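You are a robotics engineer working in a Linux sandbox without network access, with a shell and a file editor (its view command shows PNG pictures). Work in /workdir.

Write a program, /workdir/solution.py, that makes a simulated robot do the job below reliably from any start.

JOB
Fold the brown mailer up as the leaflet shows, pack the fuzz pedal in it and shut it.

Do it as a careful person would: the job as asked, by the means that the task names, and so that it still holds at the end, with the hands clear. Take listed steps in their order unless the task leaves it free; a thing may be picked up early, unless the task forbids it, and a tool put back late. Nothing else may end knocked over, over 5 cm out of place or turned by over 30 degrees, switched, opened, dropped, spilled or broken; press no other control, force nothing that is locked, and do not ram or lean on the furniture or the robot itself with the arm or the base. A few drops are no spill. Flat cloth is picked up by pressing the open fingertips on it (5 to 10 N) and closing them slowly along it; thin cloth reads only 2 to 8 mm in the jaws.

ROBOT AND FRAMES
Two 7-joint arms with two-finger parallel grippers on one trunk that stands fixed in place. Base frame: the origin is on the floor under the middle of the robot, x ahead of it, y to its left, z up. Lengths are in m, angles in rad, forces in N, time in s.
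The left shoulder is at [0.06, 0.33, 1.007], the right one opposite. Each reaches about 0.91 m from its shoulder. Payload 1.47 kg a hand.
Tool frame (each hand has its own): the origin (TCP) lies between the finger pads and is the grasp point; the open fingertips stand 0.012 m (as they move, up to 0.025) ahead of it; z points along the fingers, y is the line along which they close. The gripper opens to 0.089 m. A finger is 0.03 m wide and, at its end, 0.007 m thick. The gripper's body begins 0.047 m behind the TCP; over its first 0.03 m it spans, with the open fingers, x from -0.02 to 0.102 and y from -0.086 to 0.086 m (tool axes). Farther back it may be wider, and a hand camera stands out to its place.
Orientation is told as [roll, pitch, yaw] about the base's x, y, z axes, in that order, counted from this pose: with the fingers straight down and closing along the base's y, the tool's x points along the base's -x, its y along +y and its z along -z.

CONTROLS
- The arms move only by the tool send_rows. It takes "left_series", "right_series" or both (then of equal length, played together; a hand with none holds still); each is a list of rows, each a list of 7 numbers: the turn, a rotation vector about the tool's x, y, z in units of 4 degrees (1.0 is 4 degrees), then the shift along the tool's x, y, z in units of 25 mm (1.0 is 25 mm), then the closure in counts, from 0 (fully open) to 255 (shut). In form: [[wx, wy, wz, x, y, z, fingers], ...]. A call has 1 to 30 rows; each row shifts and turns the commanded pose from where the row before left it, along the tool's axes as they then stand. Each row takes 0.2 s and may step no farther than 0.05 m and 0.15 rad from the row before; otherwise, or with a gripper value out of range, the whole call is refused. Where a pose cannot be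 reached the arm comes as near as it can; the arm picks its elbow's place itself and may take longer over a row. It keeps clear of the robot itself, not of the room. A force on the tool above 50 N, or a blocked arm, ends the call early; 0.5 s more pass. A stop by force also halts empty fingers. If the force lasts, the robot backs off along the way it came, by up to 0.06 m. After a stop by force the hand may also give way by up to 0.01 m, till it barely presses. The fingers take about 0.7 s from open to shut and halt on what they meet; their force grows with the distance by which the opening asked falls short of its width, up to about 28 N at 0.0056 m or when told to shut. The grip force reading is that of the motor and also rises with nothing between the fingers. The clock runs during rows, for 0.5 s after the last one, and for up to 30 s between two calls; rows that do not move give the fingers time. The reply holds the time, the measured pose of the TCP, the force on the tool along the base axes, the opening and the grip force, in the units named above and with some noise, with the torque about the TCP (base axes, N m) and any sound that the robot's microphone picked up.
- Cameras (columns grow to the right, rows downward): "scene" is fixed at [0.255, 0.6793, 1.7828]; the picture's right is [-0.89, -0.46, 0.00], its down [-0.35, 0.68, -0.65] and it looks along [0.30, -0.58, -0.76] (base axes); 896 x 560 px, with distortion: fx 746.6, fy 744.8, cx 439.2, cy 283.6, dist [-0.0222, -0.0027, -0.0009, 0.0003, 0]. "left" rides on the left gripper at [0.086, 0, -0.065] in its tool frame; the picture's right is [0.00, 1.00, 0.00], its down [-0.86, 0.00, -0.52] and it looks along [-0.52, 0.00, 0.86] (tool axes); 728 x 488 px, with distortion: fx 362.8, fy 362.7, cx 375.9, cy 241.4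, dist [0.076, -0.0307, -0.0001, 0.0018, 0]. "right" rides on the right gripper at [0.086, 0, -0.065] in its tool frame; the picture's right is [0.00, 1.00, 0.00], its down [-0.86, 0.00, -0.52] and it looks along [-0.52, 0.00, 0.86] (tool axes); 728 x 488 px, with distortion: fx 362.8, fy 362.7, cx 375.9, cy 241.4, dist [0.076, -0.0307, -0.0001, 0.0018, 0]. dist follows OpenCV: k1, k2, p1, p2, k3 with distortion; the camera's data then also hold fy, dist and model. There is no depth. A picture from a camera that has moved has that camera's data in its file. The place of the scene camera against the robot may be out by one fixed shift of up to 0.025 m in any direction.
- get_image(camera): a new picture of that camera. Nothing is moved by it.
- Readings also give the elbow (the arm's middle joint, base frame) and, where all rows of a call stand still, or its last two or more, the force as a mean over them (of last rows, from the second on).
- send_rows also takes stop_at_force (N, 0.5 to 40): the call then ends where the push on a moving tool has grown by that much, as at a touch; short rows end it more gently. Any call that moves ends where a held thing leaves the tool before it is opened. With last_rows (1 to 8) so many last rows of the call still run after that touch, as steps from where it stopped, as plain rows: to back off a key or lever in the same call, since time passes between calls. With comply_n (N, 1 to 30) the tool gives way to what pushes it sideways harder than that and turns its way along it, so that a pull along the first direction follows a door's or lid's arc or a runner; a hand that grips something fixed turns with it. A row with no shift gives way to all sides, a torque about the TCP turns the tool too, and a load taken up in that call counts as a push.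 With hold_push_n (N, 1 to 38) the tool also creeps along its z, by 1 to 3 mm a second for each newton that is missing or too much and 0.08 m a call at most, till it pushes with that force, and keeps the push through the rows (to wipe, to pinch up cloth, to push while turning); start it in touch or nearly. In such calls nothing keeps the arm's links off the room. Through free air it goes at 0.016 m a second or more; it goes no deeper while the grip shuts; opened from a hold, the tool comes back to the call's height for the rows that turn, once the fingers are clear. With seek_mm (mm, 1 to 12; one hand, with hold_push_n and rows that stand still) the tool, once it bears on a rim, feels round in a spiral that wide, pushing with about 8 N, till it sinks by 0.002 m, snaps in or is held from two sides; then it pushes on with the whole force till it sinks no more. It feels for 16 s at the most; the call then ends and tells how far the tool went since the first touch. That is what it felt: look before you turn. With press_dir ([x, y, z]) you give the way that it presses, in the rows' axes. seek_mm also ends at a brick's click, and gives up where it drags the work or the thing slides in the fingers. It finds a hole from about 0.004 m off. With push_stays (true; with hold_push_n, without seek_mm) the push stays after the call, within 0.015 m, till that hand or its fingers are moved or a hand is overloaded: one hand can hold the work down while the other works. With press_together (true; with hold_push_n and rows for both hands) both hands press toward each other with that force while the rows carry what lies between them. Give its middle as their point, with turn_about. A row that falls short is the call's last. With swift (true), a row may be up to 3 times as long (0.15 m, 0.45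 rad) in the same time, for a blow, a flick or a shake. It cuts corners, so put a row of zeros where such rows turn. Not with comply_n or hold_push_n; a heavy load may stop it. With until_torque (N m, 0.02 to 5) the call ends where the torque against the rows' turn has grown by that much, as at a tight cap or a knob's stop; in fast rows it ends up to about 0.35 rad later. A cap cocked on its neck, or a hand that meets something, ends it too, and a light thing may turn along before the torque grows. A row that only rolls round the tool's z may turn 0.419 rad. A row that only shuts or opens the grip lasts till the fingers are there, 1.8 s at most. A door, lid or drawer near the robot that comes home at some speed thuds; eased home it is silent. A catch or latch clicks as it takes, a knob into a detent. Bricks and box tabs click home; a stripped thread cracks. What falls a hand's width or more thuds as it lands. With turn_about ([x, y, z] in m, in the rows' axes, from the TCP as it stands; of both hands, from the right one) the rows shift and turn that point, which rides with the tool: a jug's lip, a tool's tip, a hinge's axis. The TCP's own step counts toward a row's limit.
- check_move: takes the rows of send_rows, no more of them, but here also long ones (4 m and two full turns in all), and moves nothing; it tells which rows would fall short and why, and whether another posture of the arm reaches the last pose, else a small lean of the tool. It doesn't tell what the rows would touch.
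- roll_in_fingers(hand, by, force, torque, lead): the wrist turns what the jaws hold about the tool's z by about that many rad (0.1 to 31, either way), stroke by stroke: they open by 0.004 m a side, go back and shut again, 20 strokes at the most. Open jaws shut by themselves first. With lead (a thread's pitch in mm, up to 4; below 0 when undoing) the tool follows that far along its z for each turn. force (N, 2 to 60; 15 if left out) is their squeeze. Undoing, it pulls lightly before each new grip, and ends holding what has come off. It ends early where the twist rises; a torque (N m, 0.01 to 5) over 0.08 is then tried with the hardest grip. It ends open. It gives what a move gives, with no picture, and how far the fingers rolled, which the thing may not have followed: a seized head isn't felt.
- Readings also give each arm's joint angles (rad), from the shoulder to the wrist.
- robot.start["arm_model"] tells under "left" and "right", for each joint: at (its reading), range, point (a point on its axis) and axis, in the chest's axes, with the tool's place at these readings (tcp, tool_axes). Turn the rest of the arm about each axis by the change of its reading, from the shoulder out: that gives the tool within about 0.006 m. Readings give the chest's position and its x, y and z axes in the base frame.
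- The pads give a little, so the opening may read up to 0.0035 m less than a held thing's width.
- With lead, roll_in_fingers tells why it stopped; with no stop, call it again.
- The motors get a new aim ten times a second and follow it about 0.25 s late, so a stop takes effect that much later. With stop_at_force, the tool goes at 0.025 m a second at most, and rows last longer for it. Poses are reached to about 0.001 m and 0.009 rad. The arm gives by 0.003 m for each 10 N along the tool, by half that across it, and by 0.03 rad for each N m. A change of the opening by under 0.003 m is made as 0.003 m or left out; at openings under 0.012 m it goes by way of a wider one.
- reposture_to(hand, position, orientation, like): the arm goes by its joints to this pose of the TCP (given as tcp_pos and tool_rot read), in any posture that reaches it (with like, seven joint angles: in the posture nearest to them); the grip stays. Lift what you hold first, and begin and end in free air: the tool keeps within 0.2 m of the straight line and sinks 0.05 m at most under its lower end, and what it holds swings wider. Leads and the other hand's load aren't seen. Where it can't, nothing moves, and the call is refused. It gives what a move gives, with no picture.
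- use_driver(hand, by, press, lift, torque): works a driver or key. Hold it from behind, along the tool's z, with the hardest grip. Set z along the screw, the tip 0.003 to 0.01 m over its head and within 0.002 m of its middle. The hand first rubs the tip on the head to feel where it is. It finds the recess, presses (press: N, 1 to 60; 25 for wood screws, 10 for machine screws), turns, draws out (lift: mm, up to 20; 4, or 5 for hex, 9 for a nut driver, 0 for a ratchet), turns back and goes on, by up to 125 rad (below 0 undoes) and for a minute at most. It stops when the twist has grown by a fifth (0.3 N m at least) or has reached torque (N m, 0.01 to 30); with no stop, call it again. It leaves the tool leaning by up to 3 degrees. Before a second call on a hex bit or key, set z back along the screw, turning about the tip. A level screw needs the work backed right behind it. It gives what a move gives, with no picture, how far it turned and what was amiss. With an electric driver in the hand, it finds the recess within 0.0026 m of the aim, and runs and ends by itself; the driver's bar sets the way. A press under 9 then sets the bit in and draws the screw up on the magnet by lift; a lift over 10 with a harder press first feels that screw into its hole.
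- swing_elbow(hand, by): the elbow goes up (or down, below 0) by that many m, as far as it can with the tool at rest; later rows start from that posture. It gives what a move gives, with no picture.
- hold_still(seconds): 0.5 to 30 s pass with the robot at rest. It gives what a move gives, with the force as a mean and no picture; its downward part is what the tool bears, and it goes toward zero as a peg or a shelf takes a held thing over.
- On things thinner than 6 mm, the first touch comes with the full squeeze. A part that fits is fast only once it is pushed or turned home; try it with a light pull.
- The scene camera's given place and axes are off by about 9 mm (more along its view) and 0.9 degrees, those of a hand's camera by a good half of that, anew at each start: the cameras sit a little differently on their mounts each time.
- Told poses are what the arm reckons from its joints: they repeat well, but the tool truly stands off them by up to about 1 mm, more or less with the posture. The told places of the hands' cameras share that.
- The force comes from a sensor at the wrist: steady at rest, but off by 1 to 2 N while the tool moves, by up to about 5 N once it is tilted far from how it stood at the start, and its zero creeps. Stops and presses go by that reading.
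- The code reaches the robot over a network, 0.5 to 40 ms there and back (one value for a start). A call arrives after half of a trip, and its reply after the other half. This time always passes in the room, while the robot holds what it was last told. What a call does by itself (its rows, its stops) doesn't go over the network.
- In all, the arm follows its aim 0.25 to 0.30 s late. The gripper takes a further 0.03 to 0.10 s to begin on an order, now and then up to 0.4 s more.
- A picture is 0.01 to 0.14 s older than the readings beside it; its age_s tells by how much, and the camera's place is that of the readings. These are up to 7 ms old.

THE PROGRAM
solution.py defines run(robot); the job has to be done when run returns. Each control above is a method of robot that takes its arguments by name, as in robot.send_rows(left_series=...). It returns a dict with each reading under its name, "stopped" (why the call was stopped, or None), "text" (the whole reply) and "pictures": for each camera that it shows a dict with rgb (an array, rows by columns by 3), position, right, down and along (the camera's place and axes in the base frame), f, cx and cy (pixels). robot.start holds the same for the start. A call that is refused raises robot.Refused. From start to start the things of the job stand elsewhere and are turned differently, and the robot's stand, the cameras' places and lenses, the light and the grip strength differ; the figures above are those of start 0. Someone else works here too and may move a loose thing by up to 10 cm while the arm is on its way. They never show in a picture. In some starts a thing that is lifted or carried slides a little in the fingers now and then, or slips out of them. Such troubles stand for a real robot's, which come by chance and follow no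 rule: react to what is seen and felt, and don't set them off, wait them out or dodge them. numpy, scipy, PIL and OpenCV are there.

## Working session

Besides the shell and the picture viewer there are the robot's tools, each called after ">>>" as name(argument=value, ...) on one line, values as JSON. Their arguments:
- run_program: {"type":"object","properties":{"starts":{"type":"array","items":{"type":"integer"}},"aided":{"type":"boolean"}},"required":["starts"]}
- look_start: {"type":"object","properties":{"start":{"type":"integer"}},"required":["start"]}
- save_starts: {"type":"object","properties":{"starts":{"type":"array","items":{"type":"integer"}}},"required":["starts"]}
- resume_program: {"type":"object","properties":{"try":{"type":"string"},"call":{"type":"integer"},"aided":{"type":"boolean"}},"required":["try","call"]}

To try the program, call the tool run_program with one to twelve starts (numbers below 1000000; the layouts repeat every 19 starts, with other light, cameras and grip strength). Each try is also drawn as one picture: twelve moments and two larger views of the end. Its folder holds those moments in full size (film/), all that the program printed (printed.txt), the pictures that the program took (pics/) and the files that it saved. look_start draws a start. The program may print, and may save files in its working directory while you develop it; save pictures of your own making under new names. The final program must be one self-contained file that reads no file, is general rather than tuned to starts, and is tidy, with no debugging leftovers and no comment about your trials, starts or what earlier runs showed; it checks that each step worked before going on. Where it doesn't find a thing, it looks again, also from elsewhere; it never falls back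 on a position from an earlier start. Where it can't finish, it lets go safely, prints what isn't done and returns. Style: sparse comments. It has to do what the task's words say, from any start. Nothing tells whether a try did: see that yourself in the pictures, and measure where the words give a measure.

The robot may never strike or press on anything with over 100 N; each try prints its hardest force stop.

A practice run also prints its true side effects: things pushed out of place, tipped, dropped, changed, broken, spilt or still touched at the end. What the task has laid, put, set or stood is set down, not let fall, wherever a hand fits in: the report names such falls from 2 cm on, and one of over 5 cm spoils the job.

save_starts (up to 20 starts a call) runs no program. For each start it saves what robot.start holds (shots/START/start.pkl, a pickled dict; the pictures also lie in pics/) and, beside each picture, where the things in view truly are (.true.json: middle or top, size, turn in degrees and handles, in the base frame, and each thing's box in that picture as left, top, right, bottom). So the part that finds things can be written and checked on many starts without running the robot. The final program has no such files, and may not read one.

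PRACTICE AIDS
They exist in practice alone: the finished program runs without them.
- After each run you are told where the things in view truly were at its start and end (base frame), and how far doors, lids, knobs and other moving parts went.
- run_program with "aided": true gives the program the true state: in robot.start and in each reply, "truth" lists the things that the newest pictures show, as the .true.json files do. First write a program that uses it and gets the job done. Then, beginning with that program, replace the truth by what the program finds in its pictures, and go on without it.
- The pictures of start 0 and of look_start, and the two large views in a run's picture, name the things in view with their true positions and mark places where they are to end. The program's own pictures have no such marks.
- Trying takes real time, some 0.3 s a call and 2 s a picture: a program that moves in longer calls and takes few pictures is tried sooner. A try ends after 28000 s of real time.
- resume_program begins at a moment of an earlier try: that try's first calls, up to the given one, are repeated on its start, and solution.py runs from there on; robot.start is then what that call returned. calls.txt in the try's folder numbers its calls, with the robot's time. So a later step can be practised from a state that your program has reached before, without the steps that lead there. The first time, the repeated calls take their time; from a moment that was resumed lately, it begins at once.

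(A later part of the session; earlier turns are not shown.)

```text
truly, at the end (base frame, m): brown mailer middle [0.497, 0.148, 0.731], turned -90.0 degrees; fuzz pedal middle [0.496, 0.147, 0.748], turned -90.0 degrees; brown mailer inside top [0.501, 0.148, 0.733], turned -90.0 degrees; brown mailer right wall top middle [0.497, 0.076, 0.787], turned to 84.9 degrees (shut 90.0, open 0.0); brown mailer left wall top middle [0.497, 0.221, 0.786], turned to 92.9 degrees (shut 90.0, open 0.0); brown mailer right outer wall middle [0.497, 0.072, 0.759], turned to 89.5 degrees (shut 90.0, open 0.0); brown mailer right inner wall middle [0.497, 0.079, 0.76], turned to 94.3 degrees (shut 90.0, open 0.0); brown mailer right lid wing middle [0.498, 0.086, 0.765], turned to 95.7 degrees (shut 90.0, open 0.0); brown mailer right back ear middle [0.521, 0.076, 0.757], turned to 89.3 degrees (shut 90.0, open 0.0); brown mailer left outer wall middle [0.497, 0.224, 0.759], turned to 89.5 degrees (shut 90.0, open 0.0); brown mailer right front ear middle [0.471, 0.076, 0.757], turned to 89.3 degrees (shut 90.0, open 0.0); brown mailer left lid wing middle [0.499, 0.211, 0.765], turned to 95.7 degrees (shut 90.0, open 0.0); brown mailer left inner wall middle [0.497, 0.217, 0.759], turned to 86.3 degrees (shut 90.0, open 0.0); brown mailer lid middle [0.497, 0.148, 0.785], turned to 91.5 degrees (shut 90.0, open 0.0); brown mailer back wall middle [0.54, 0.148, 0.759], turned to 91.0 degrees (shut 90.0, open 0.0); brown mailer tuck flap middle [0.455, 0.148, 0.759], turned to 88.0 degrees (shut 90.0, open 0.0)
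truly, parts that move: brown mailer front wall turns from 90 (shut) to 0 (open) degrees: -0 at the start, -0 to 140.5 on the way, 89.3 at the end; brown mailer left lid wing turns from 90 (shut) to 0 (open) degrees: -0 at the start, -0 to 172 on the way, 95.7 at the end; brown mailer right front ear turns from 90 (shut) to 0 (open) degrees: -0 at the start, -11.5 to 150.1 on the way, 89.3 at the end; brown mailer left back ear turns from 90 (shut) to 0 (open) degrees: 0 at the start, -2.5 to 146.2 on the way, 89.3 at the end; brown mailer left front ear turns from 90 (shut) to 0 (open) degrees: -0 at the start, -11.5 to 149.3 on the way, 89.3 at the end; brown mailer left inner wall turns from 90 (shut) to 0 (open) degrees: -0 at the start, -0 to 103.8 on the way, 86.3 at the end; brown mailer left wall top turns from 90 (shut) to 0 (open) degrees: -0 at the start, -0 to 99.4 on the way, 92.9 at the end; brown mailer left outer wall turns from 90 (shut) to 0 (open) degrees: -0.1 at the start, -0.1 to 90.4 on the way, 89.5 at the end
[483] END ok 960.0

start 30: the program ran to its end; ended at 946 s after 570 calls; force stops 0; side effects: none; picture: runs/046_start30/film.png
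truly, at the start (base frame, m): brown mailer middle [0.478, 0.186, 0.732], turned 147.0 degrees; fuzz pedal middle [0.588, -0.091, 0.745], turned -22.0 degrees; brown mailer inside top [0.476, 0.183, 0.733], turned 147.0 degrees; brown mailer right wall top middle [0.365, 0.259, 0.732], turned to -0.0 degrees (shut 90.0, open 0.0); brown mailer right outer wall middle [0.391, 0.242, 0.732], turned to -0.0 degrees (shut 90.0, open 0.0); brown mailer right inner wall middle [0.34, 0.275, 0.732], turned to 0.0 degrees (shut 90.0, open 0.0); brown mailer right front ear middle [0.439, 0.294, 0.732], turned to -0.0 degrees (shut 90.0, open 0.0); brown mailer right back ear middle [0.363, 0.177, 0.732], turned to -0.0 degrees (shut 90.0, open 0.0); black piano key middle [0.447, 0.386, 0.744], turned -88.0 degrees; brown mailer front wall middle [0.516, 0.246, 0.732], turned to -0.0 degrees (shut 90.0, open 0.0); brown mailer back wall middle [0.439, 0.126, 0.732], turned to -0.1 degrees (shut 90.0, open 0.0); brown mailer right lid wing middle [0.331, 0.113, 0.732], turned to -0.0 degrees (shut 90.0, open 0.0); g piano key middle [0.459, 0.438, 0.738], turned -93.0 degrees; brown mailer lid middle [0.401, 0.067, 0.732], turned to -0.0 degrees (shut 90.0, open 0.0); e piano key middle [0.459, 0.49, 0.738], turned -87.0 degrees; brown mailer left front ear middle [0.592, 0.196, 0.732], turned to -0.0 degrees (shut 90.0, open 0.0)
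truly, at the end (base frame, m): brown mailer middle [0.439, 0.042, 0.731], turned -90.0 degrees; fuzz pedal middle [0.434, 0.043, 0.748], turned -90.0 degrees; brown mailer inside top [0.443, 0.042, 0.733], turned -90.0 degrees; brown mailer right wall top middle [0.439, -0.031, 0.787], turned to 83.8 degrees (shut 90.0, open 0.0); brown mailer left wall top middle [0.438, 0.115, 0.787], turned to 84.8 degrees (shut 90.0, open 0.0); brown mailer right outer wall middle [0.439, -0.034, 0.759], turned to 89.5 degrees (shut 90.0, open 0.0); brown mailer left outer wall middle [0.438, 0.118, 0.759], turned to 89.5 degrees (shut 90.0, open 0.0); brown mailer right inner wall middle [0.439, -0.027, 0.76], turned to 95.4 degrees (shut 90.0, open 0.0); brown mailer right lid wing middle [0.441, -0.02, 0.765], turned to 95.8 degrees (shut 90.0, open 0.0); brown mailer right back ear middle [0.464, -0.03, 0.757], turned to 89.3 degrees (shut 90.0, open 0.0); brown mailer left inner wall middle [0.438, 0.111, 0.76], turned to 94.4 degrees (shut 90.0, open 0.0); brown mailer left lid wing middle [0.44, 0.105, 0.765], turned to 94.3 degrees (shut 90.0, open 0.0); brown mailer right front ear middle [0.414, -0.031, 0.758], turned to 89.3 degrees (shut 90.0, open 0.0); black piano key middle [0.447, 0.386, 0.744], turned -88.0 degrees; brown mailer lid middle [0.439, 0.042, 0.784], turned to 91.5 degrees (shut 90.0, open 0.0); brown mailer back wall middle [0.482, 0.042, 0.759], turned to 91.2 degrees (shut 90.0, open 0.0)
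truly, parts that move: brown mailer right wall top turns from 90 (shut) to 0 (open) degrees: -0 at the start, -0 to 98.9 on the way, 83.8 at the end; brown mailer right outer wall turns from 90 (shut) to 0 (open) degrees: -0 at the start, -0.1 to 90.5 on the way, 89.5 at the end; brown mailer right inner wall turns from 90 (shut) to 0 (open) degrees: 0 at the start, 0 to 106.5 on the way, 95.4 at the end; brown mailer right front ear turns from 90 (shut) to 0 (open) degrees: -0 at the start, -12.7 to 149.3 on the way, 89.3 at the end; brown mailer right back ear turns from 90 (shut) to 0 (open) degrees: -0 at the start, -3.1 to 144.8 on the way, 89.3 at the end; brown mailer front wall turns from 90 (shut) to 0 (open) degrees: -0 at the start, -0 to 141.1 on the way, 89.2 at the end; brown mailer back wall turns from 90 (shut) to 0 (open) degrees: -0.1 at the start, -0.1 to 137.1 on the way, 91.2 at the end; brown mailer right lid wing turns from 90 (shut) to 0 (open) degrees: -0 at the start, -0 to 172 on the way, 95.8 at the end
[16] Could not yet slide the blank to the table's edge: the pedal is not in the fingers
[475] END ok 945.7

start 34: the program ran to its end; ended at 1001 s after 608 calls; force stops 0; side effects: none; picture: runs/046_start34/film.png
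truly, at the start (base frame, m): brown mailer middle [0.522, -0.043, 0.732], turned 32.0 degrees; fuzz pedal middle [0.79, -0.04, 0.745], turned 100.0 degrees; brown mailer inside top [0.52, -0.04, 0.733], turned 32.0 degrees; brown mailer tuck flap middle [0.413, 0.133, 0.732], turned to 0.0 degrees (shut 90.0, open 0.0); brown mailer lid middle [0.448, 0.077, 0.732], turned to -0.0 degrees (shut 90.0, open 0.0); brown mailer right lid wing middle [0.519, 0.121, 0.732], turned to -0.0 degrees (shut 90.0, open 0.0); brown mailer left lid wing middle [0.376, 0.033, 0.732], turned to -0.0 degrees (shut 90.0, open 0.0); brown mailer back wall middle [0.484, 0.018, 0.732], turned to -0.1 degrees (shut 90.0, open 0.0); brown mailer right back ear middle [0.563, 0.064, 0.732], turned to -0.0 degrees (shut 90.0, open 0.0); brown mailer left inner wall middle [0.382, -0.13, 0.732], turned to 0.0 degrees (shut 90.0, open 0.0); brown mailer left front ear middle [0.481, -0.151, 0.732], turned to -0.0 degrees (shut 90.0, open 0.0); brown mailer left wall top middle [0.407, -0.114, 0.732], turned to -0.0 degrees (shut 90.0, open 0.0); brown mailer left outer wall middle [0.434, -0.098, 0.732], turned to -0.1 degrees (shut 90.0, open 0.0); black piano key middle [0.497, 0.386, 0.744], turned -88.0 degrees; brown mailer left back ear middle [0.408, -0.032, 0.732], turned to 0.0 degrees (shut 90.0, open 0.0); brown mailer front wall middle [0.559, -0.104, 0.732], turned to -0.0 degrees (shut 90.0, open 0.0)
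truly, at the end (base frame, m): brown mailer middle [0.499, 0.037, 0.731], turned -90.0 degrees; fuzz pedal middle [0.495, 0.039, 0.748], turned -91.0 degrees; brown mailer inside top [0.503, 0.037, 0.733], turned -90.0 degrees; brown mailer right wall top middle [0.499, -0.035, 0.787], turned to 84.8 degrees (shut 90.0, open 0.0); brown mailer left wall top middle [0.499, 0.11, 0.787], turned to 87.5 degrees (shut 90.0, open 0.0); brown mailer right outer wall middle [0.499, -0.039, 0.759], turned to 89.5 degrees (shut 90.0, open 0.0); brown mailer left outer wall middle [0.499, 0.114, 0.759], turned to 89.5 degrees (shut 90.0, open 0.0); brown mailer right inner wall middle [0.499, -0.031, 0.76], turned to 94.4 degrees (shut 90.0, open 0.0); brown mailer right lid wing middle [0.501, -0.025, 0.765], turned to 95.9 degrees (shut 90.0, open 0.0); brown mailer right back ear middle [0.524, -0.035, 0.757], turned to 89.3 degrees (shut 90.0, open 0.0); brown mailer left inner wall middle [0.499, 0.106, 0.76], turned to 91.7 degrees (shut 90.0, open 0.0); brown mailer left lid wing middle [0.501, 0.1, 0.765], turned to 95.6 degrees (shut 90.0, open 0.0); brown mailer right front ear middle [0.474, -0.035, 0.757], turned to 89.3 degrees (shut 90.0, open 0.0); black piano key middle [0.497, 0.386, 0.744], turned -88.0 degrees; brown mailer lid middle [0.5, 0.037, 0.785], turned to 91.5 degrees (shut 90.0, open 0.0); brown mailer back wall middle [0.543, 0.037, 0.759], turned to 91.0 degrees (shut 90.0, open 0.0)
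truly, parts that move: brown mailer tuck flap turns from 90 (shut) to 0 (open) degrees: 0 at the start, -1.5 to 110.2 on the way, 88 at the end; brown mailer lid turns from 90 (shut) to 0 (open) degrees: -0 at the start, -85.9 to 91.5 on the way, 91.5 at the end; brown mailer right lid wing turns from 90 (shut) to 0 (open) degrees: -0 at the start, -0 to 172 on the way, 95.9 at the end; brown mailer left lid wing turns from 90 (shut) to 0 (open) degrees: -0 at the start, -0 to 172 on the way, 95.6 at the end; brown mailer back wall turns from 90 (shut) to 0 (open) degrees: -0.1 at the start, -0.1 to 136.9 on the way, 91 at the end; brown mailer right back ear turns from 90 (shut) to 0 (open) degrees: -0 at the start, -2.9 to 146 on the way, 89.3 at the end; brown mailer left inner wall turns from 90 (shut) to 0 (open) degrees: 0 at the start, -0.1 to 108.2 on the way, 91.7 at the end; brown mailer left front ear turns from 90 (shut) to 0 (open) degrees: -0 at the start, -9.7 to 140.4 on the way, 89.3 at the end
[419] Could not yet pack the pedal: the pedal is not in the fingers
[508] END ok 1001.4

start 35: the program ran to its end; ended at 960 s after 589 calls; force stops 1, the hardest at 50 N; side effects: none; picture: runs/046_start35/film.png
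truly, at the start (base frame, m): brown mailer middle [0.513, 0.227, 0.732], turned -97.0 degrees; fuzz pedal middle [0.596, 0.067, 0.745], turned 15.0 degrees; brown mailer inside top [0.517, 0.226, 0.733], turned -97.0 degrees; black piano key middle [0.447, 0.486, 0.744], turned -88.0 degrees; g piano key middle [0.459, 0.538, 0.738], turned -93.0 degrees; brown mailer right inner wall middle [0.493, 0.063, 0.732], turned to 0.0 degrees (shut 90.0, open 0.0); e piano key middle [0.459, 0.59, 0.738], turned -87.0 degrees; brown mailer left inner wall middle [0.533, 0.39, 0.732], turned to 0.0 degrees (shut 90.0, open 0.0); brown mailer right wall top middle [0.497, 0.093, 0.732], turned to -0.0 degrees (shut 90.0, open 0.0); brown mailer left wall top middle [0.529, 0.36, 0.732], turned to -0.0 degrees (shut 90.0, open 0.0); brown mailer left front ear middle [0.455, 0.326, 0.732], turned to -0.0 degrees (shut 90.0, open 0.0); brown mailer right outer wall middle [0.501, 0.124, 0.732], turned to -0.0 degrees (shut 90.0, open 0.0); b piano key middle [0.459, 0.642, 0.738], turned -93.0 degrees; key rail middle [0.615, 0.47, 0.739], turned -2.0 degrees; brown mailer left outer wall middle [0.525, 0.329, 0.732], turned to -0.0 degrees (shut 90.0, open 0.0); brown mailer right front ear middle [0.433, 0.144, 0.732], turned to -0.0 degrees (shut 90.0, open 0.0)
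truly, at the end (base frame, m): brown mailer middle [0.446, 0.142, 0.731], turned -89.0 degrees; fuzz pedal middle [0.445, 0.142, 0.748], turned -89.0 degrees; brown mailer inside top [0.45, 0.142, 0.733], turned -89.0 degrees; brown mailer right wall top middle [0.447, 0.069, 0.787], turned to 84.3 degrees (shut 90.0, open 0.0); brown mailer left wall top middle [0.445, 0.215, 0.787], turned to 86.7 degrees (shut 90.0, open 0.0); brown mailer right outer wall middle [0.447, 0.066, 0.759], turned to 89.5 degrees (shut 90.0, open 0.0); brown mailer left outer wall middle [0.445, 0.218, 0.759], turned to 89.5 degrees (shut 90.0, open 0.0); brown mailer right inner wall middle [0.447, 0.073, 0.76], turned to 94.9 degrees (shut 90.0, open 0.0); brown mailer right lid wing middle [0.448, 0.079, 0.765], turned to 94.4 degrees (shut 90.0, open 0.0); brown mailer right back ear middle [0.471, 0.07, 0.757], turned to 89.3 degrees (shut 90.0, open 0.0); brown mailer left inner wall middle [0.445, 0.211, 0.76], turned to 92.5 degrees (shut 90.0, open 0.0); brown mailer left lid wing middle [0.447, 0.205, 0.765], turned to 95.7 degrees (shut 90.0, open 0.0); brown mailer right front ear middle [0.421, 0.069, 0.757], turned to 89.3 degrees (shut 90.0, open 0.0); black piano key middle [0.447, 0.486, 0.744], turned -88.0 degrees; brown mailer lid middle [0.447, 0.142, 0.785], turned to 91.5 degrees (shut 90.0, open 0.0); brown mailer back wall middle [0.489, 0.142, 0.759], turned to 91.0 degrees (shut 90.0, open 0.0)
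truly, parts that move: brown mailer right inner wall turns from 90 (shut) to 0 (open) degrees: 0 at the start, 0 to 109.5 on the way, 94.9 at the end; brown mailer left inner wall turns from 90 (shut) to 0 (open) degrees: 0 at the start, 0 to 105.1 on the way, 92.5 at the end; brown mailer right wall top turns from 90 (shut) to 0 (open) degrees: -0 at the start, -0 to 100 on the way, 84.3 at the end; brown mailer left wall top turns from 90 (shut) to 0 (open) degrees: -0 at the start, -0 to 99.8 on the way, 86.7 at the end; brown mailer left front ear turns from 90 (shut) to 0 (open) degrees: -0 at the start, -9.5 to 146.7 on the way, 89.3 at the end; brown mailer right outer wall turns from 90 (shut) to 0 (open) degrees: -0 at the start, -0.1 to 90.5 on the way, 89.5 at the end; brown mailer left outer wall turns from 90 (shut) to 0 (open) degrees: -0 at the start, -0 to 90.5 on the way, 89.5 at the end; brown mailer right front ear turns from 90 (shut) to 0 (open) degrees: -0 at the start, -9.5 to 146 on the way, 89.3 at the end
[60] Could not yet slide the blank to the table's edge: the left hand was stopped: stopped in row 2 (left hand): the force on the tool passed its limit at 50 N (the readings are from after the stop); the c
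[494] END ok 960.4

start 36: the program ran to its end; ended at 865 s after 542 calls; force stops 0; side effects: none; picture: runs/046_start36/film.png
truly, at the start (base frame, m): brown mailer middle [0.537, -0.11, 0.732], turned -98.0 degrees; fuzz pedal middle [0.686, -0.204, 0.748], turned -141.0 degrees; brown mailer inside top [0.541, -0.111, 0.733], turned -98.0 degrees; brown mailer left inner wall middle [0.559, 0.053, 0.732], turned to -0.0 degrees (shut 90.0, open 0.0); brown mailer left wall top middle [0.555, 0.023, 0.732], turned to -0.0 degrees (shut 90.0, open 0.0); brown mailer left outer wall middle [0.551, -0.008, 0.732], turned to -0.0 degrees (shut 90.0, open 0.0); brown mailer left front ear middle [0.48, -0.01, 0.732], turned to -0.0 degrees (shut 90.0, open 0.0); key rail middle [0.615, 0.27, 0.739], turned -2.0 degrees; black piano key middle [0.447, 0.286, 0.744], turned -88.0 degrees; brown mailer left back ear middle [0.618, -0.029, 0.732], turned to 0.0 degrees (shut 90.0, open 0.0); g piano key middle [0.459, 0.338, 0.738], turned -93.0 degrees; brown mailer front wall middle [0.466, -0.101, 0.732], turned to -0.0 degrees (shut 90.0, open 0.0); brown mailer left lid wing middle [0.688, -0.046, 0.732], turned to 0.0 degrees (shut 90.0, open 0.0); e piano key middle [0.459, 0.39, 0.738], turned -87.0 degrees; brown mailer right front ear middle [0.455, -0.191, 0.732], turned to -0.0 degrees (shut 90.0, open 0.0); brown mailer back wall middle [0.608, -0.12, 0.732], turned to -0.0 degrees (shut 90.0, open 0.0)
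truly, at the end (base frame, m): brown mailer middle [0.445, 0.005, 0.731], turned -90.0 degrees; fuzz pedal middle [0.443, 0.006, 0.748], turned -90.0 degrees; brown mailer inside top [0.449, 0.005, 0.733], turned -90.0 degrees; brown mailer right wall top middle [0.445, -0.068, 0.787], turned to 81.7 degrees (shut 90.0, open 0.0); brown mailer left wall top middle [0.444, 0.078, 0.786], turned to 92.8 degrees (shut 90.0, open 0.0); black piano key middle [0.447, 0.286, 0.744], turned -88.0 degrees; brown mailer right outer wall middle [0.445, -0.071, 0.759], turned to 89.5 degrees (shut 90.0, open 0.0); brown mailer left outer wall middle [0.444, 0.081, 0.759], turned to 89.5 degrees (shut 90.0, open 0.0); brown mailer right inner wall middle [0.445, -0.064, 0.761], turned to 97.5 degrees (shut 90.0, open 0.0); brown mailer right lid wing middle [0.447, -0.058, 0.765], turned to 95.1 degrees (shut 90.0, open 0.0); brown mailer right back ear middle [0.47, -0.068, 0.757], turned to 89.3 degrees (shut 90.0, open 0.0); brown mailer left lid wing middle [0.446, 0.068, 0.765], turned to 95.3 degrees (shut 90.0, open 0.0); brown mailer left inner wall middle [0.444, 0.074, 0.759], turned to 86.5 degrees (shut 90.0, open 0.0); brown mailer right front ear middle [0.42, -0.068, 0.757], turned to 89.3 degrees (shut 90.0, open 0.0); g piano key middle [0.459, 0.338, 0.738], turned -93.0 degrees; brown mailer lid middle [0.445, 0.005, 0.785], turned to 91.5 degrees (shut 90.0, open 0.0)
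truly, parts that move: brown mailer left inner wall turns from 90 (shut) to 0 (open) degrees: -0 at the start, -0 to 107.9 on the way, 86.5 at the end; brown mailer left wall top turns from 90 (shut) to 0 (open) degrees: -0 at the start, -0 to 99.1 on the way, 92.8 at the end; brown mailer left outer wall turns from 90 (shut) to 0 (open) degrees: -0 at the start, -0 to 90.5 on the way, 89.5 at the end; brown mailer left front ear turns from 90 (shut) to 0 (open) degrees: -0 at the start, -11.4 to 148 on the way, 89.3 at the end; brown mailer left back ear turns from 90 (shut) to 0 (open) degrees: 0 at the start, -2.9 to 144.3 on the way, 89.3 at the end; brown mailer front wall turns from 90 (shut) to 0 (open) degrees: -0 at the start, -0 to 140.4 on the way, 89.4 at the end; brown mailer left lid wing turns from 90 (shut) to 0 (open) degrees: 0 at the start, 0 to 172 on the way, 95.3 at the end; brown mailer right front ear turns from 90 (shut) to 0 (open) degrees: -0 at the start, -11.4 to 148.4 on the way, 89.3 at the end
[452] END ok 865.2

start 37: the program ran to its end; ended at 911 s after 554 calls; force stops 0; side effects: none; picture: runs/046_start37/film.png
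truly, at the start (base frame, m): brown mailer middle [0.528, 0.082, 0.731], turned -70.0 degrees; fuzz pedal middle [0.656, -0.048, 0.745], turned 100.0 degrees; brown mailer inside top [0.532, 0.083, 0.733], turned -70.0 degrees; brown mailer left front ear middle [0.431, 0.143, 0.731], turned to -0.0 degrees (shut 90.0, open 0.0); brown mailer left inner wall middle [0.471, 0.236, 0.731], turned to -0.0 degrees (shut 90.0, open 0.0); brown mailer left wall top middle [0.481, 0.208, 0.731], turned to -0.0 degrees (shut 90.0, open 0.0); brown mailer left outer wall middle [0.492, 0.179, 0.731], turned to -0.0 degrees (shut 90.0, open 0.0); brown mailer left back ear middle [0.562, 0.192, 0.731], turned to 0.0 degrees (shut 90.0, open 0.0); brown mailer front wall middle [0.461, 0.057, 0.731], turned to 0.0 degrees (shut 90.0, open 0.0); brown mailer right front ear middle [0.494, -0.028, 0.731], turned to -0.0 degrees (shut 90.0, open 0.0); brown mailer back wall middle [0.595, 0.107, 0.731], turned to -0.0 degrees (shut 90.0, open 0.0); brown mailer right inner wall middle [0.585, -0.072, 0.731], turned to -0.0 degrees (shut 90.0, open 0.0); brown mailer left lid wing middle [0.631, 0.21, 0.731], turned to 0.0 degrees (shut 90.0, open 0.0); brown mailer right wall top middle [0.574, -0.044, 0.731], turned to -0.0 degrees (shut 90.0, open 0.0); black piano key middle [0.447, 0.436, 0.744], turned -88.0 degrees; brown mailer right outer wall middle [0.564, -0.015, 0.731], turned to -0.0 degrees (shut 90.0, open 0.0)
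truly, at the end (base frame, m): brown mailer middle [0.435, 0.082, 0.731], turned -94.0 degrees; fuzz pedal middle [0.433, 0.083, 0.748], turned -93.0 degrees; brown mailer inside top [0.439, 0.082, 0.733], turned -94.0 degrees; brown mailer left wall top middle [0.439, 0.155, 0.786], turned to 90.6 degrees (shut 90.0, open 0.0); brown mailer right wall top middle [0.43, 0.009, 0.787], turned to 81.7 degrees (shut 90.0, open 0.0); brown mailer left outer wall middle [0.44, 0.158, 0.759], turned to 89.5 degrees (shut 90.0, open 0.0); brown mailer right outer wall middle [0.43, 0.006, 0.759], turned to 89.5 degrees (shut 90.0, open 0.0); brown mailer right inner wall middle [0.43, 0.013, 0.761], turned to 97.5 degrees (shut 90.0, open 0.0); brown mailer left inner wall middle [0.439, 0.151, 0.76], turned to 88.7 degrees (shut 90.0, open 0.0); brown mailer left lid wing middle [0.441, 0.144, 0.765], turned to 96.4 degrees (shut 90.0, open 0.0); brown mailer right lid wing middle [0.432, 0.019, 0.765], turned to 94.3 degrees (shut 90.0, open 0.0); brown mailer right back ear middle [0.455, 0.008, 0.757], turned to 89.3 degrees (shut 90.0, open 0.0); brown mailer right front ear middle [0.405, 0.011, 0.757], turned to 89.3 degrees (shut 90.0, open 0.0); black piano key middle [0.447, 0.436, 0.744], turned -88.0 degrees; brown mailer lid middle [0.435, 0.082, 0.785], turned to 91.4 degrees (shut 90.0, open 0.0); brown mailer back wall middle [0.478, 0.079, 0.759], turned to 91.0 degrees (shut 90.0, open 0.0)
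truly, parts that move: brown mailer left front ear turns from 90 (shut) to 0 (open) degrees: -0 at the start, -8.6 to 149.3 on the way, 89.3 at the end; brown mailer left inner wall turns from 90 (shut) to 0 (open) degrees: -0 at the start, -0 to 102.7 on the way, 88.7 at the end; brown mailer left wall top turns from 90 (shut) to 0 (open) degrees: -0 at the start, -0 to 99 on the way, 90.6 at the end; brown mailer left outer wall turns from 90 (shut) to 0 (open) degrees: -0 at the start, -0 to 90.4 on the way, 89.5 at the end; brown mailer left back ear turns from 90 (shut) to 0 (open) degrees: 0 at the start, -3.4 to 142.7 on the way, 89.3 at the end; brown mailer front wall turns from 90 (shut) to 0 (open) degrees: 0 at the start, 0 to 139.1 on the way, 89.4 at the end; brown mailer right front ear turns from 90 (shut) to 0 (open) degrees: -0 at the start, -8.6 to 146.2 on the way, 89.3 at the end; brown mailer back wall turns from 90 (shut) to 0 (open) degrees: -0 at the start, -0 to 137.4 on the way, 91 at the end
[463] END ok 911.5
```

```bash
cd /workdir; ls; ls src dev; cat mk.sh; wc -l src/*.py
```

```text
__pycache__
dbg
dev
mk.sh
pics
runs
shots
solution.py
src
src_036
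src_040
src_043
src_046
start0
dev:
aid.py
cn.py
core.py
dbg.py
e1.py
e10.py
e11.py
e12.py
e2.py
e3.py
e4.py
e5.py
e6.py
e7.py
e8.py
e9.py
ed.py
jl.py
jq.py
k1.py
k2.py
k3.py
kall.sh
kin.py
km.py
layouts.pkl
lg.py
mj.py
p1.py
prim.py
prim2.py
rp.py
t1.py
t2.py
t3.py
t4.py
top.py
v0.py
v1.py
v2.py
v3.py
v4.py
v5.py
v6.py
v7.py
vis.py

src:
a_base.py
b_see.py
c_eyes.py
d_job.py
x_aid.py
y_log.py
z1.py
z2.py
z3.py
z4.py
z5.py
z6.py
z7.py
z8.py
z9.py
#!/bin/bash
cd /workdir/src; for n in "$@"; do cat $n.py; done > ../solution.py; python -m py_compile ../solution.py && wc -l ../solution.py
  324 src/a_base.py
  169 src/b_see.py
  141 src/c_eyes.py
  730 src/d_job.py
   30 src/x_aid.py
   93 src/y_log.py
    5 src/z1.py
   13 src/z2.py
    5 src/z3.py
   32 src/z4.py
    1 src/z5.py
    1 src/z6.py
   21 src/z7.py
   19 src/z8.py
   16 src/z9.py
 1600 total
```

```bash
cd /workdir; cat src/a_base.py
```

```text
import re

import cv2
import numpy as np
from scipy.optimize import least_squares
from scipy.spatial import cKDTree
from scipy.spatial.transform import Rotation

X, Y, Z = np.eye(3)
DOWN = np.diag([-1.0, 1.0, -1.0])
LEFT, RIGHT = -1, 1
HAND = {LEFT: 'left', RIGHT: 'right'}
OPEN = 88.9
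POSTURES = ((1.45, -0.4, -0.9, 2.1, -0.3, 1.3), (1.8, -0.65, -1.1, 2.05, -0.6, 1.45), (2.05, -1.0, -1.1, 2.0, -0.85, 1.7),
            (2.3, -1.4, -0.95, 1.95, -1.1, 2.05), (0.3, -0.2, 0.05, 2.1, 0, 1.3), (-0.8, -0.45, 1.0, 2.05, 0.4, 1.35),
            (-0.6, 0.8, 1.6, 1.6, 2.4, -1.5), (-0.4, 1.1, 1.6, 1.6, 2.0, -1.5))
AMPLE = 0.5


class Trouble(Exception):
    pass


def vec(*a):
    return np.array(a, float)


def norm(v):
    return float(np.linalg.norm(v))


def unit(v):
    return np.asarray(v, float) / norm(v)


def sin(a):
    return np.sin(np.radians(a))


def cos(a):
    return np.cos(np.radians(a))


def wrap(a):
    return (a + 180) % 360 - 180


def spin(v):
    a = norm(v) + 1e-12
    K = np.array([[0, -v[2], v[1]], [v[2], 0, -v[0]], [-v[1], v[0], 0]]) / a
    return np.eye(3) + np.sin(a) * K + (1 - np.cos(a)) * K @ K


def turn(axis, a):
    return spin(np.asarray(axis, float) * np.radians(a))


def rotvec(R):
    return Rotation.from_matrix(R).as_rotvec()


def axes(z, x):
    z = unit(z)
    x = unit(x - z * (x @ z))
    return np.column_stack([x, np.cross(z, x), z])


def lean(du, dv, camera):
    """Tool axes for a hand that leans by du, dv degrees from upright, its camera on the given side."""
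    return axes(-vec(sin(du) / cos(du), sin(dv) / cos(dv), 1), camera)


def upright(R):
    k = np.cross(R[:, 2], -Z)
    return spin(k / (norm(k) + 1e-12) * np.arccos(np.clip(-R[2, 2], -1, 1))) @ R


def ahead(width):
    """How far the fingertips stand ahead of the TCP at this opening, in mm."""
    return np.sqrt(55.0 ** 2 - (width / 2 - 9.0) ** 2) - 29.74


def backed(pose, mm):
    return pose[0] - pose[1][:, 2] * mm / 1000, pose[1], pose[2]


def raised(pose, mm):
    return pose[0] + Z * mm / 1000, pose[1], pose[2]


def plane(xs, ys, z):
    return np.stack(np.broadcast_arrays(xs[:, None], ys[None], z), -1)


class Frame:
    """A frame in the base frame. Places in it are in mm."""

    def __init__(self, origin, R):
        self.origin, self.R = np.asarray(origin, float), R

    @property
    def yaw(self):
        return float(np.degrees(np.arctan2(self.R[1, 0], self.R[0, 0])))

    def at(self, p):
        return self.origin + np.asarray(p, float) @ self.R.T / 1000

    def local(self, p):
        return (np.asarray(p, float) - self.origin) @ self.R * 1000

    def moved(self, shift, R=np.eye(3), about=(0, 0, 0)):
        return Frame(self.at(np.add(shift, about) - R @ about), self.R @ R)

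    def toward(self, other, share):
        return Frame(self.origin + share * (other.origin - self.origin), self.R @ turn(Z, share * wrap(other.yaw - self.yaw)))

    def tool(self, tip, R, width=0):
        R = self.R @ R
        return self.at(tip) - R[:, 2] * ahead(width) / 1000, R, width


def between(start, way, speed, rate):
    """The pose after each row of a move from the start through the poses of the way."""
    path = []
    for (p0, R0, width0), (p, R, width) in zip([start, *way], way):
        rv = rotvec(R0.T @ R)
        n = int(max(norm(p - p0) / speed, norm(rv) / rate) / 0.2 - 1e-6) + 1
        path += [(p0 + (p - p0) * t, R0 @ spin(rv * t), width0 + (width - width0) * t) for t in np.arange(1, n + 1) / n]
    return path


def twist(R0, R):
    """The part of the turn from R0 to R that is about the tool's z, in degrees."""
    quat = Rotation.from_matrix(R0.T @ R).as_quat()
    return wrap(np.degrees(2 * np.arctan2(quat[2], quat[3])))


class Arm:
    """Foretells the joints' angles. In a move they take the shortest way, so the elbow's place depends on its start."""

    def __init__(self, model, chest):
        self.at, self.range = np.array(model['at']), np.array(model['range'])
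        self.point = np.array(model['point']) + chest
        self.axis = np.array([unit(a) for a in model['axis']])
        self.tcp = np.array(model['tcp']) + chest
        self.R = Rotation.from_matrix(np.array(model['tool_axes']).T).as_matrix()
        self.shoulder = self.point[0]

    def forward(self, q):
        R, t, points, dirs = np.eye(3), np.zeros(3), [], []
        for axis, point, angle in zip(self.axis, self.point, q - self.at):
            points.append(R @ point + t)
            dirs.append(R @ axis)
            step = spin(axis * angle)
            t, R = t + R @ (point - step @ point), R @ step
        return R @ self.tcp + t, R @ self.R, np.array(points), np.array(dirs)

    def follow(self, q, pose, steps=6):
        """Joint angles near q for the pose, and the elbow's place, or None if the pose is out of reach."""
        q = np.array(q, float)
        for _ in range(steps):
            p, R, points, dirs = self.forward(q)
            error = np.r_[pose[0] - p, 0.3 * rotvec(pose[1] @ R.T)]
            if norm(error) < 0.0005:
                return q, points[3] if q[3] > 0.52 else None
            J = np.vstack([np.cross(dirs, p - points).T, 0.3 * dirs.T])
            step = J.T @ np.linalg.solve(J @ J.T + 1e-4 * np.eye(6), error)
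            q += step * min(1, 0.3 / np.abs(step).max())
        return q, None

    def track(self, q, start, way):
        """The joints' angles along the way, and how much room the elbow keeps. That is below 0 if it falls short."""
        angles, room = [q], AMPLE
        for pose in between(start, way, 0.3, 1.5):
            q, elbow = self.follow(q, pose, 9)
            if elbow is None:
                return np.array(angles), -1
            angles.append(q)
            _, inward, sunk = (self.shoulder - elbow) * (0, np.sign(self.shoulder[1]), 1)
            room = min(room, q[3] - 0.5, 3 * (0.23 - inward), 4 * (0.1 - sunk))
        return np.array(angles), room

    def merit(self, angles, room):
        """The least room in rad, also to the joints' limits; somewhat less where shoulder or wrist pass straight."""
        straight = np.maximum(0, 0.25 - np.abs(angles[:, [1, 5]]).min(0)).sum()
        return min(room, (angles - self.range[:, 0]).min(), (self.range[:, 1] - angles).min()) - 0.3 * straight

    def postures(self, start, way):
        """Postures for the start, which has the fingers down, each with its merit for the way."""
        found = []
        for seed in POSTURES:
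            q = np.r_[seed, 0]
            for _ in range(2):
                _, R, _, dirs = self.forward(q)
                q[6] += np.radians(twist(R, start[1])) * (dirs[6] @ R[:, 2])
                q = self.follow(q, start, 20)[0]
            angles, room = self.track(q, start, [start, *way])
            for twin in (angles, angles * (1, -1, 1, 1, 1, 1, 1) + (np.pi, 0, np.pi, 0, 0, 0, 0)):
                twin = twin - 2 * np.pi * np.round(twin[0] / (2 * np.pi))
                found.append((self.merit(twin, room) - 0.1 * (q[5] < 0), twin[0]))
        return found


class Bot:
    """Moves the hands through poses (TCP, tool axes, opening in mm)."""

    def __init__(self, robot):
        self.robot, self.state = robot, robot.start
        chest = np.array(self.state['chest position'])
        self.arm = {s: Arm(self.state['arm_model'][h], chest) for s, h in HAND.items()}
        self.aim = {s: self.pose(s) for s in HAND}
        self.clicks = 0

    def read(self, side, name):
        return np.array(self.state[f'{HAND[side]}_{name}'])

    def width(self, side):
        return 1000 * float(self.read(side, 'grip_width'))

    def pose(self, side):
        R = Rotation.from_euler('xyz', self.read(side, 'tool_rot')).as_matrix() @ DOWN
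        return self.read(side, 'tcp_pos'), R, self.width(side)

    def tip(self, side):
        p, R, width = self.pose(side)
        return p + R[:, 2] * ahead(width) / 1000

    def rows(self, side, path):
        rows = []
        for (p0, R0, _), (p, R, width) in zip([self.aim[side], *path], path):
            rows.append(np.r_[np.degrees(rotvec(R0.T @ R)) / 4, (p - p0) @ R0 / 0.025,
                              np.clip(255 * (1 - width / OPEN), 0, 255)].tolist())
        return {HAND[side] + '_series': rows}

    def move(self, side, *way, speed=0.2, rate=0.65, rest=0, touch=None, carrying=False):
        """Returns whether a touch, if one was asked for, ended the move."""
        path = between(self.aim[side], way, speed, rate)
        path += path[-1:] * rest
        while path:
            part, options = path[:30], {'stop_at_force': touch} if touch else {}
            self.state = self.robot.send_rows(**self.rows(side, part), **options)
            self.clicks += 'click' in self.state['text']
            stopped = self.state['stopped'] or ('out of reach' if 'short by' in self.state['text'] else '')
            if not stopped:
                self.aim[side], path = part[-1], path[30:]
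                continue
            row = re.search(r'in row (\d+)', stopped)
            done = int(row[1]) if row else len(part)
            self.aim[side] = (*self.pose(side)[:2], part[done - 1][2])
            if 'left the tool' in stopped and not carrying:
                path = between(self.aim[side], path[done:] or part[-1:], 0.24, 0.74)
            elif touch and 'as much as was asked' in stopped:
                return True
            else:
                raise Trouble(f'the {HAND[side]} hand was stopped: {stopped}')
        return False

    def grip(self, side, width):
        p, R, now = self.aim[side]
        self.move(side, (p, R, width), rest=2 + int(abs(width - now) / 25))

    def above(self, side, pose):
        """The pose in free air from which the hand comes down to this one."""
        p, R, width = pose
        shoulder = self.arm[side].shoulder
        out = (p - shoulder) * (1, 1, 0)
        return shoulder + out * min(1, 0.56 / norm(out)) + Z * max(0.02, p[2] - shoulder[2]), upright(R), width

    def reposture(self, side, pose, like):
        start = self.aim[side]
        if start[0][2] < self.arm[side].shoulder[2]:
            try:
                self.move(side, (self.above(side, start)[0], *start[1:]), rest=1)
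            except Trouble:
                if self.aim[side][0][2] < self.arm[side].shoulder[2] - 0.09:
                    raise
        self.state = self.robot.reposture_to(hand=HAND[side], position=pose[0].tolist(), like=np.array(like).tolist(),
                                             orientation=Rotation.from_matrix(pose[1] @ DOWN).as_euler('xyz').tolist())
        self.aim[side] = (*self.pose(side)[:2], start[2])

    def possible(self, side, way):
        some = [way[i] for i in np.unique(np.linspace(0, len(way) - 1, 30).round().astype(int))]
        return 'short' not in self.robot.check_move(**self.rows(side, some))['text']

    def routes(self, side, goal, then):
        """Ways to the goal, with the room that they leave the joints in the poses to follow:
        with the wrist turning one way or the other, and from above in a new posture."""
        arm, (p0, R0, _), (p, R, width) = self.arm[side], self.aim[side], goal
        short, routes = twist(R0, R), []
        for a in (short, short - np.copysign(360, short)):
            tilt, n = rotvec(R @ turn(Z, -a) @ R0.T), int(abs(a) / 45) + 1
            way = [(p0 + (p - p0) * t, spin(tilt * t) @ R0 @ turn(Z, a * t), width) for t in np.arange(1, n + 1) / n]
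            routes.append((arm.merit(*arm.track(self.read(side, 'joint angles'), self.aim[side], way + then)) + 0.1, None, way))
            if routes[-1][0] > AMPLE - 0.05:
                yield routes.pop()[1:]
        routes += [(merit, q, [goal]) for merit, q in arm.postures(self.above(side, goal), [goal, *then])]
        yield from [route[1:] for route in sorted(routes, key=lambda r: -r[0]) if route[0] > -0.6][:6]

    def approach(self, side, goal, *way, then=(), rest=0):
        """Goes to the goal and on along the way, in a posture that also suits the poses to follow.
        Returns whether there was one."""
        then, moved = [*way, *then], False
        for posture, first in self.routes(side, goal, then):
            if posture is not None:
                try:
                    moved = True
                    self.reposture(side, self.above(side, goal), posture)
                except self.robot.Refused:
                    continue
            elif moved:
                continue
            if self.possible(side, first + then):
                self.move(side, *first, *way, rest=rest)
                return True
        return False

    def travel(self, side, *way, **how):
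        if not self.approach(side, *way, **how):
            raise Trouble(f'the {HAND[side]} hand has no way to its work')

    def stand(self, side, position, turned):
        """Goes there in an easy posture, fingers down, the camera turned inward and round by so many degrees."""
        pose = vec(*position), turn(Z, -side * turned) @ DOWN, OPEN
        self.reposture(side, pose, [*POSTURES[0], np.radians(turned - 150)])
```

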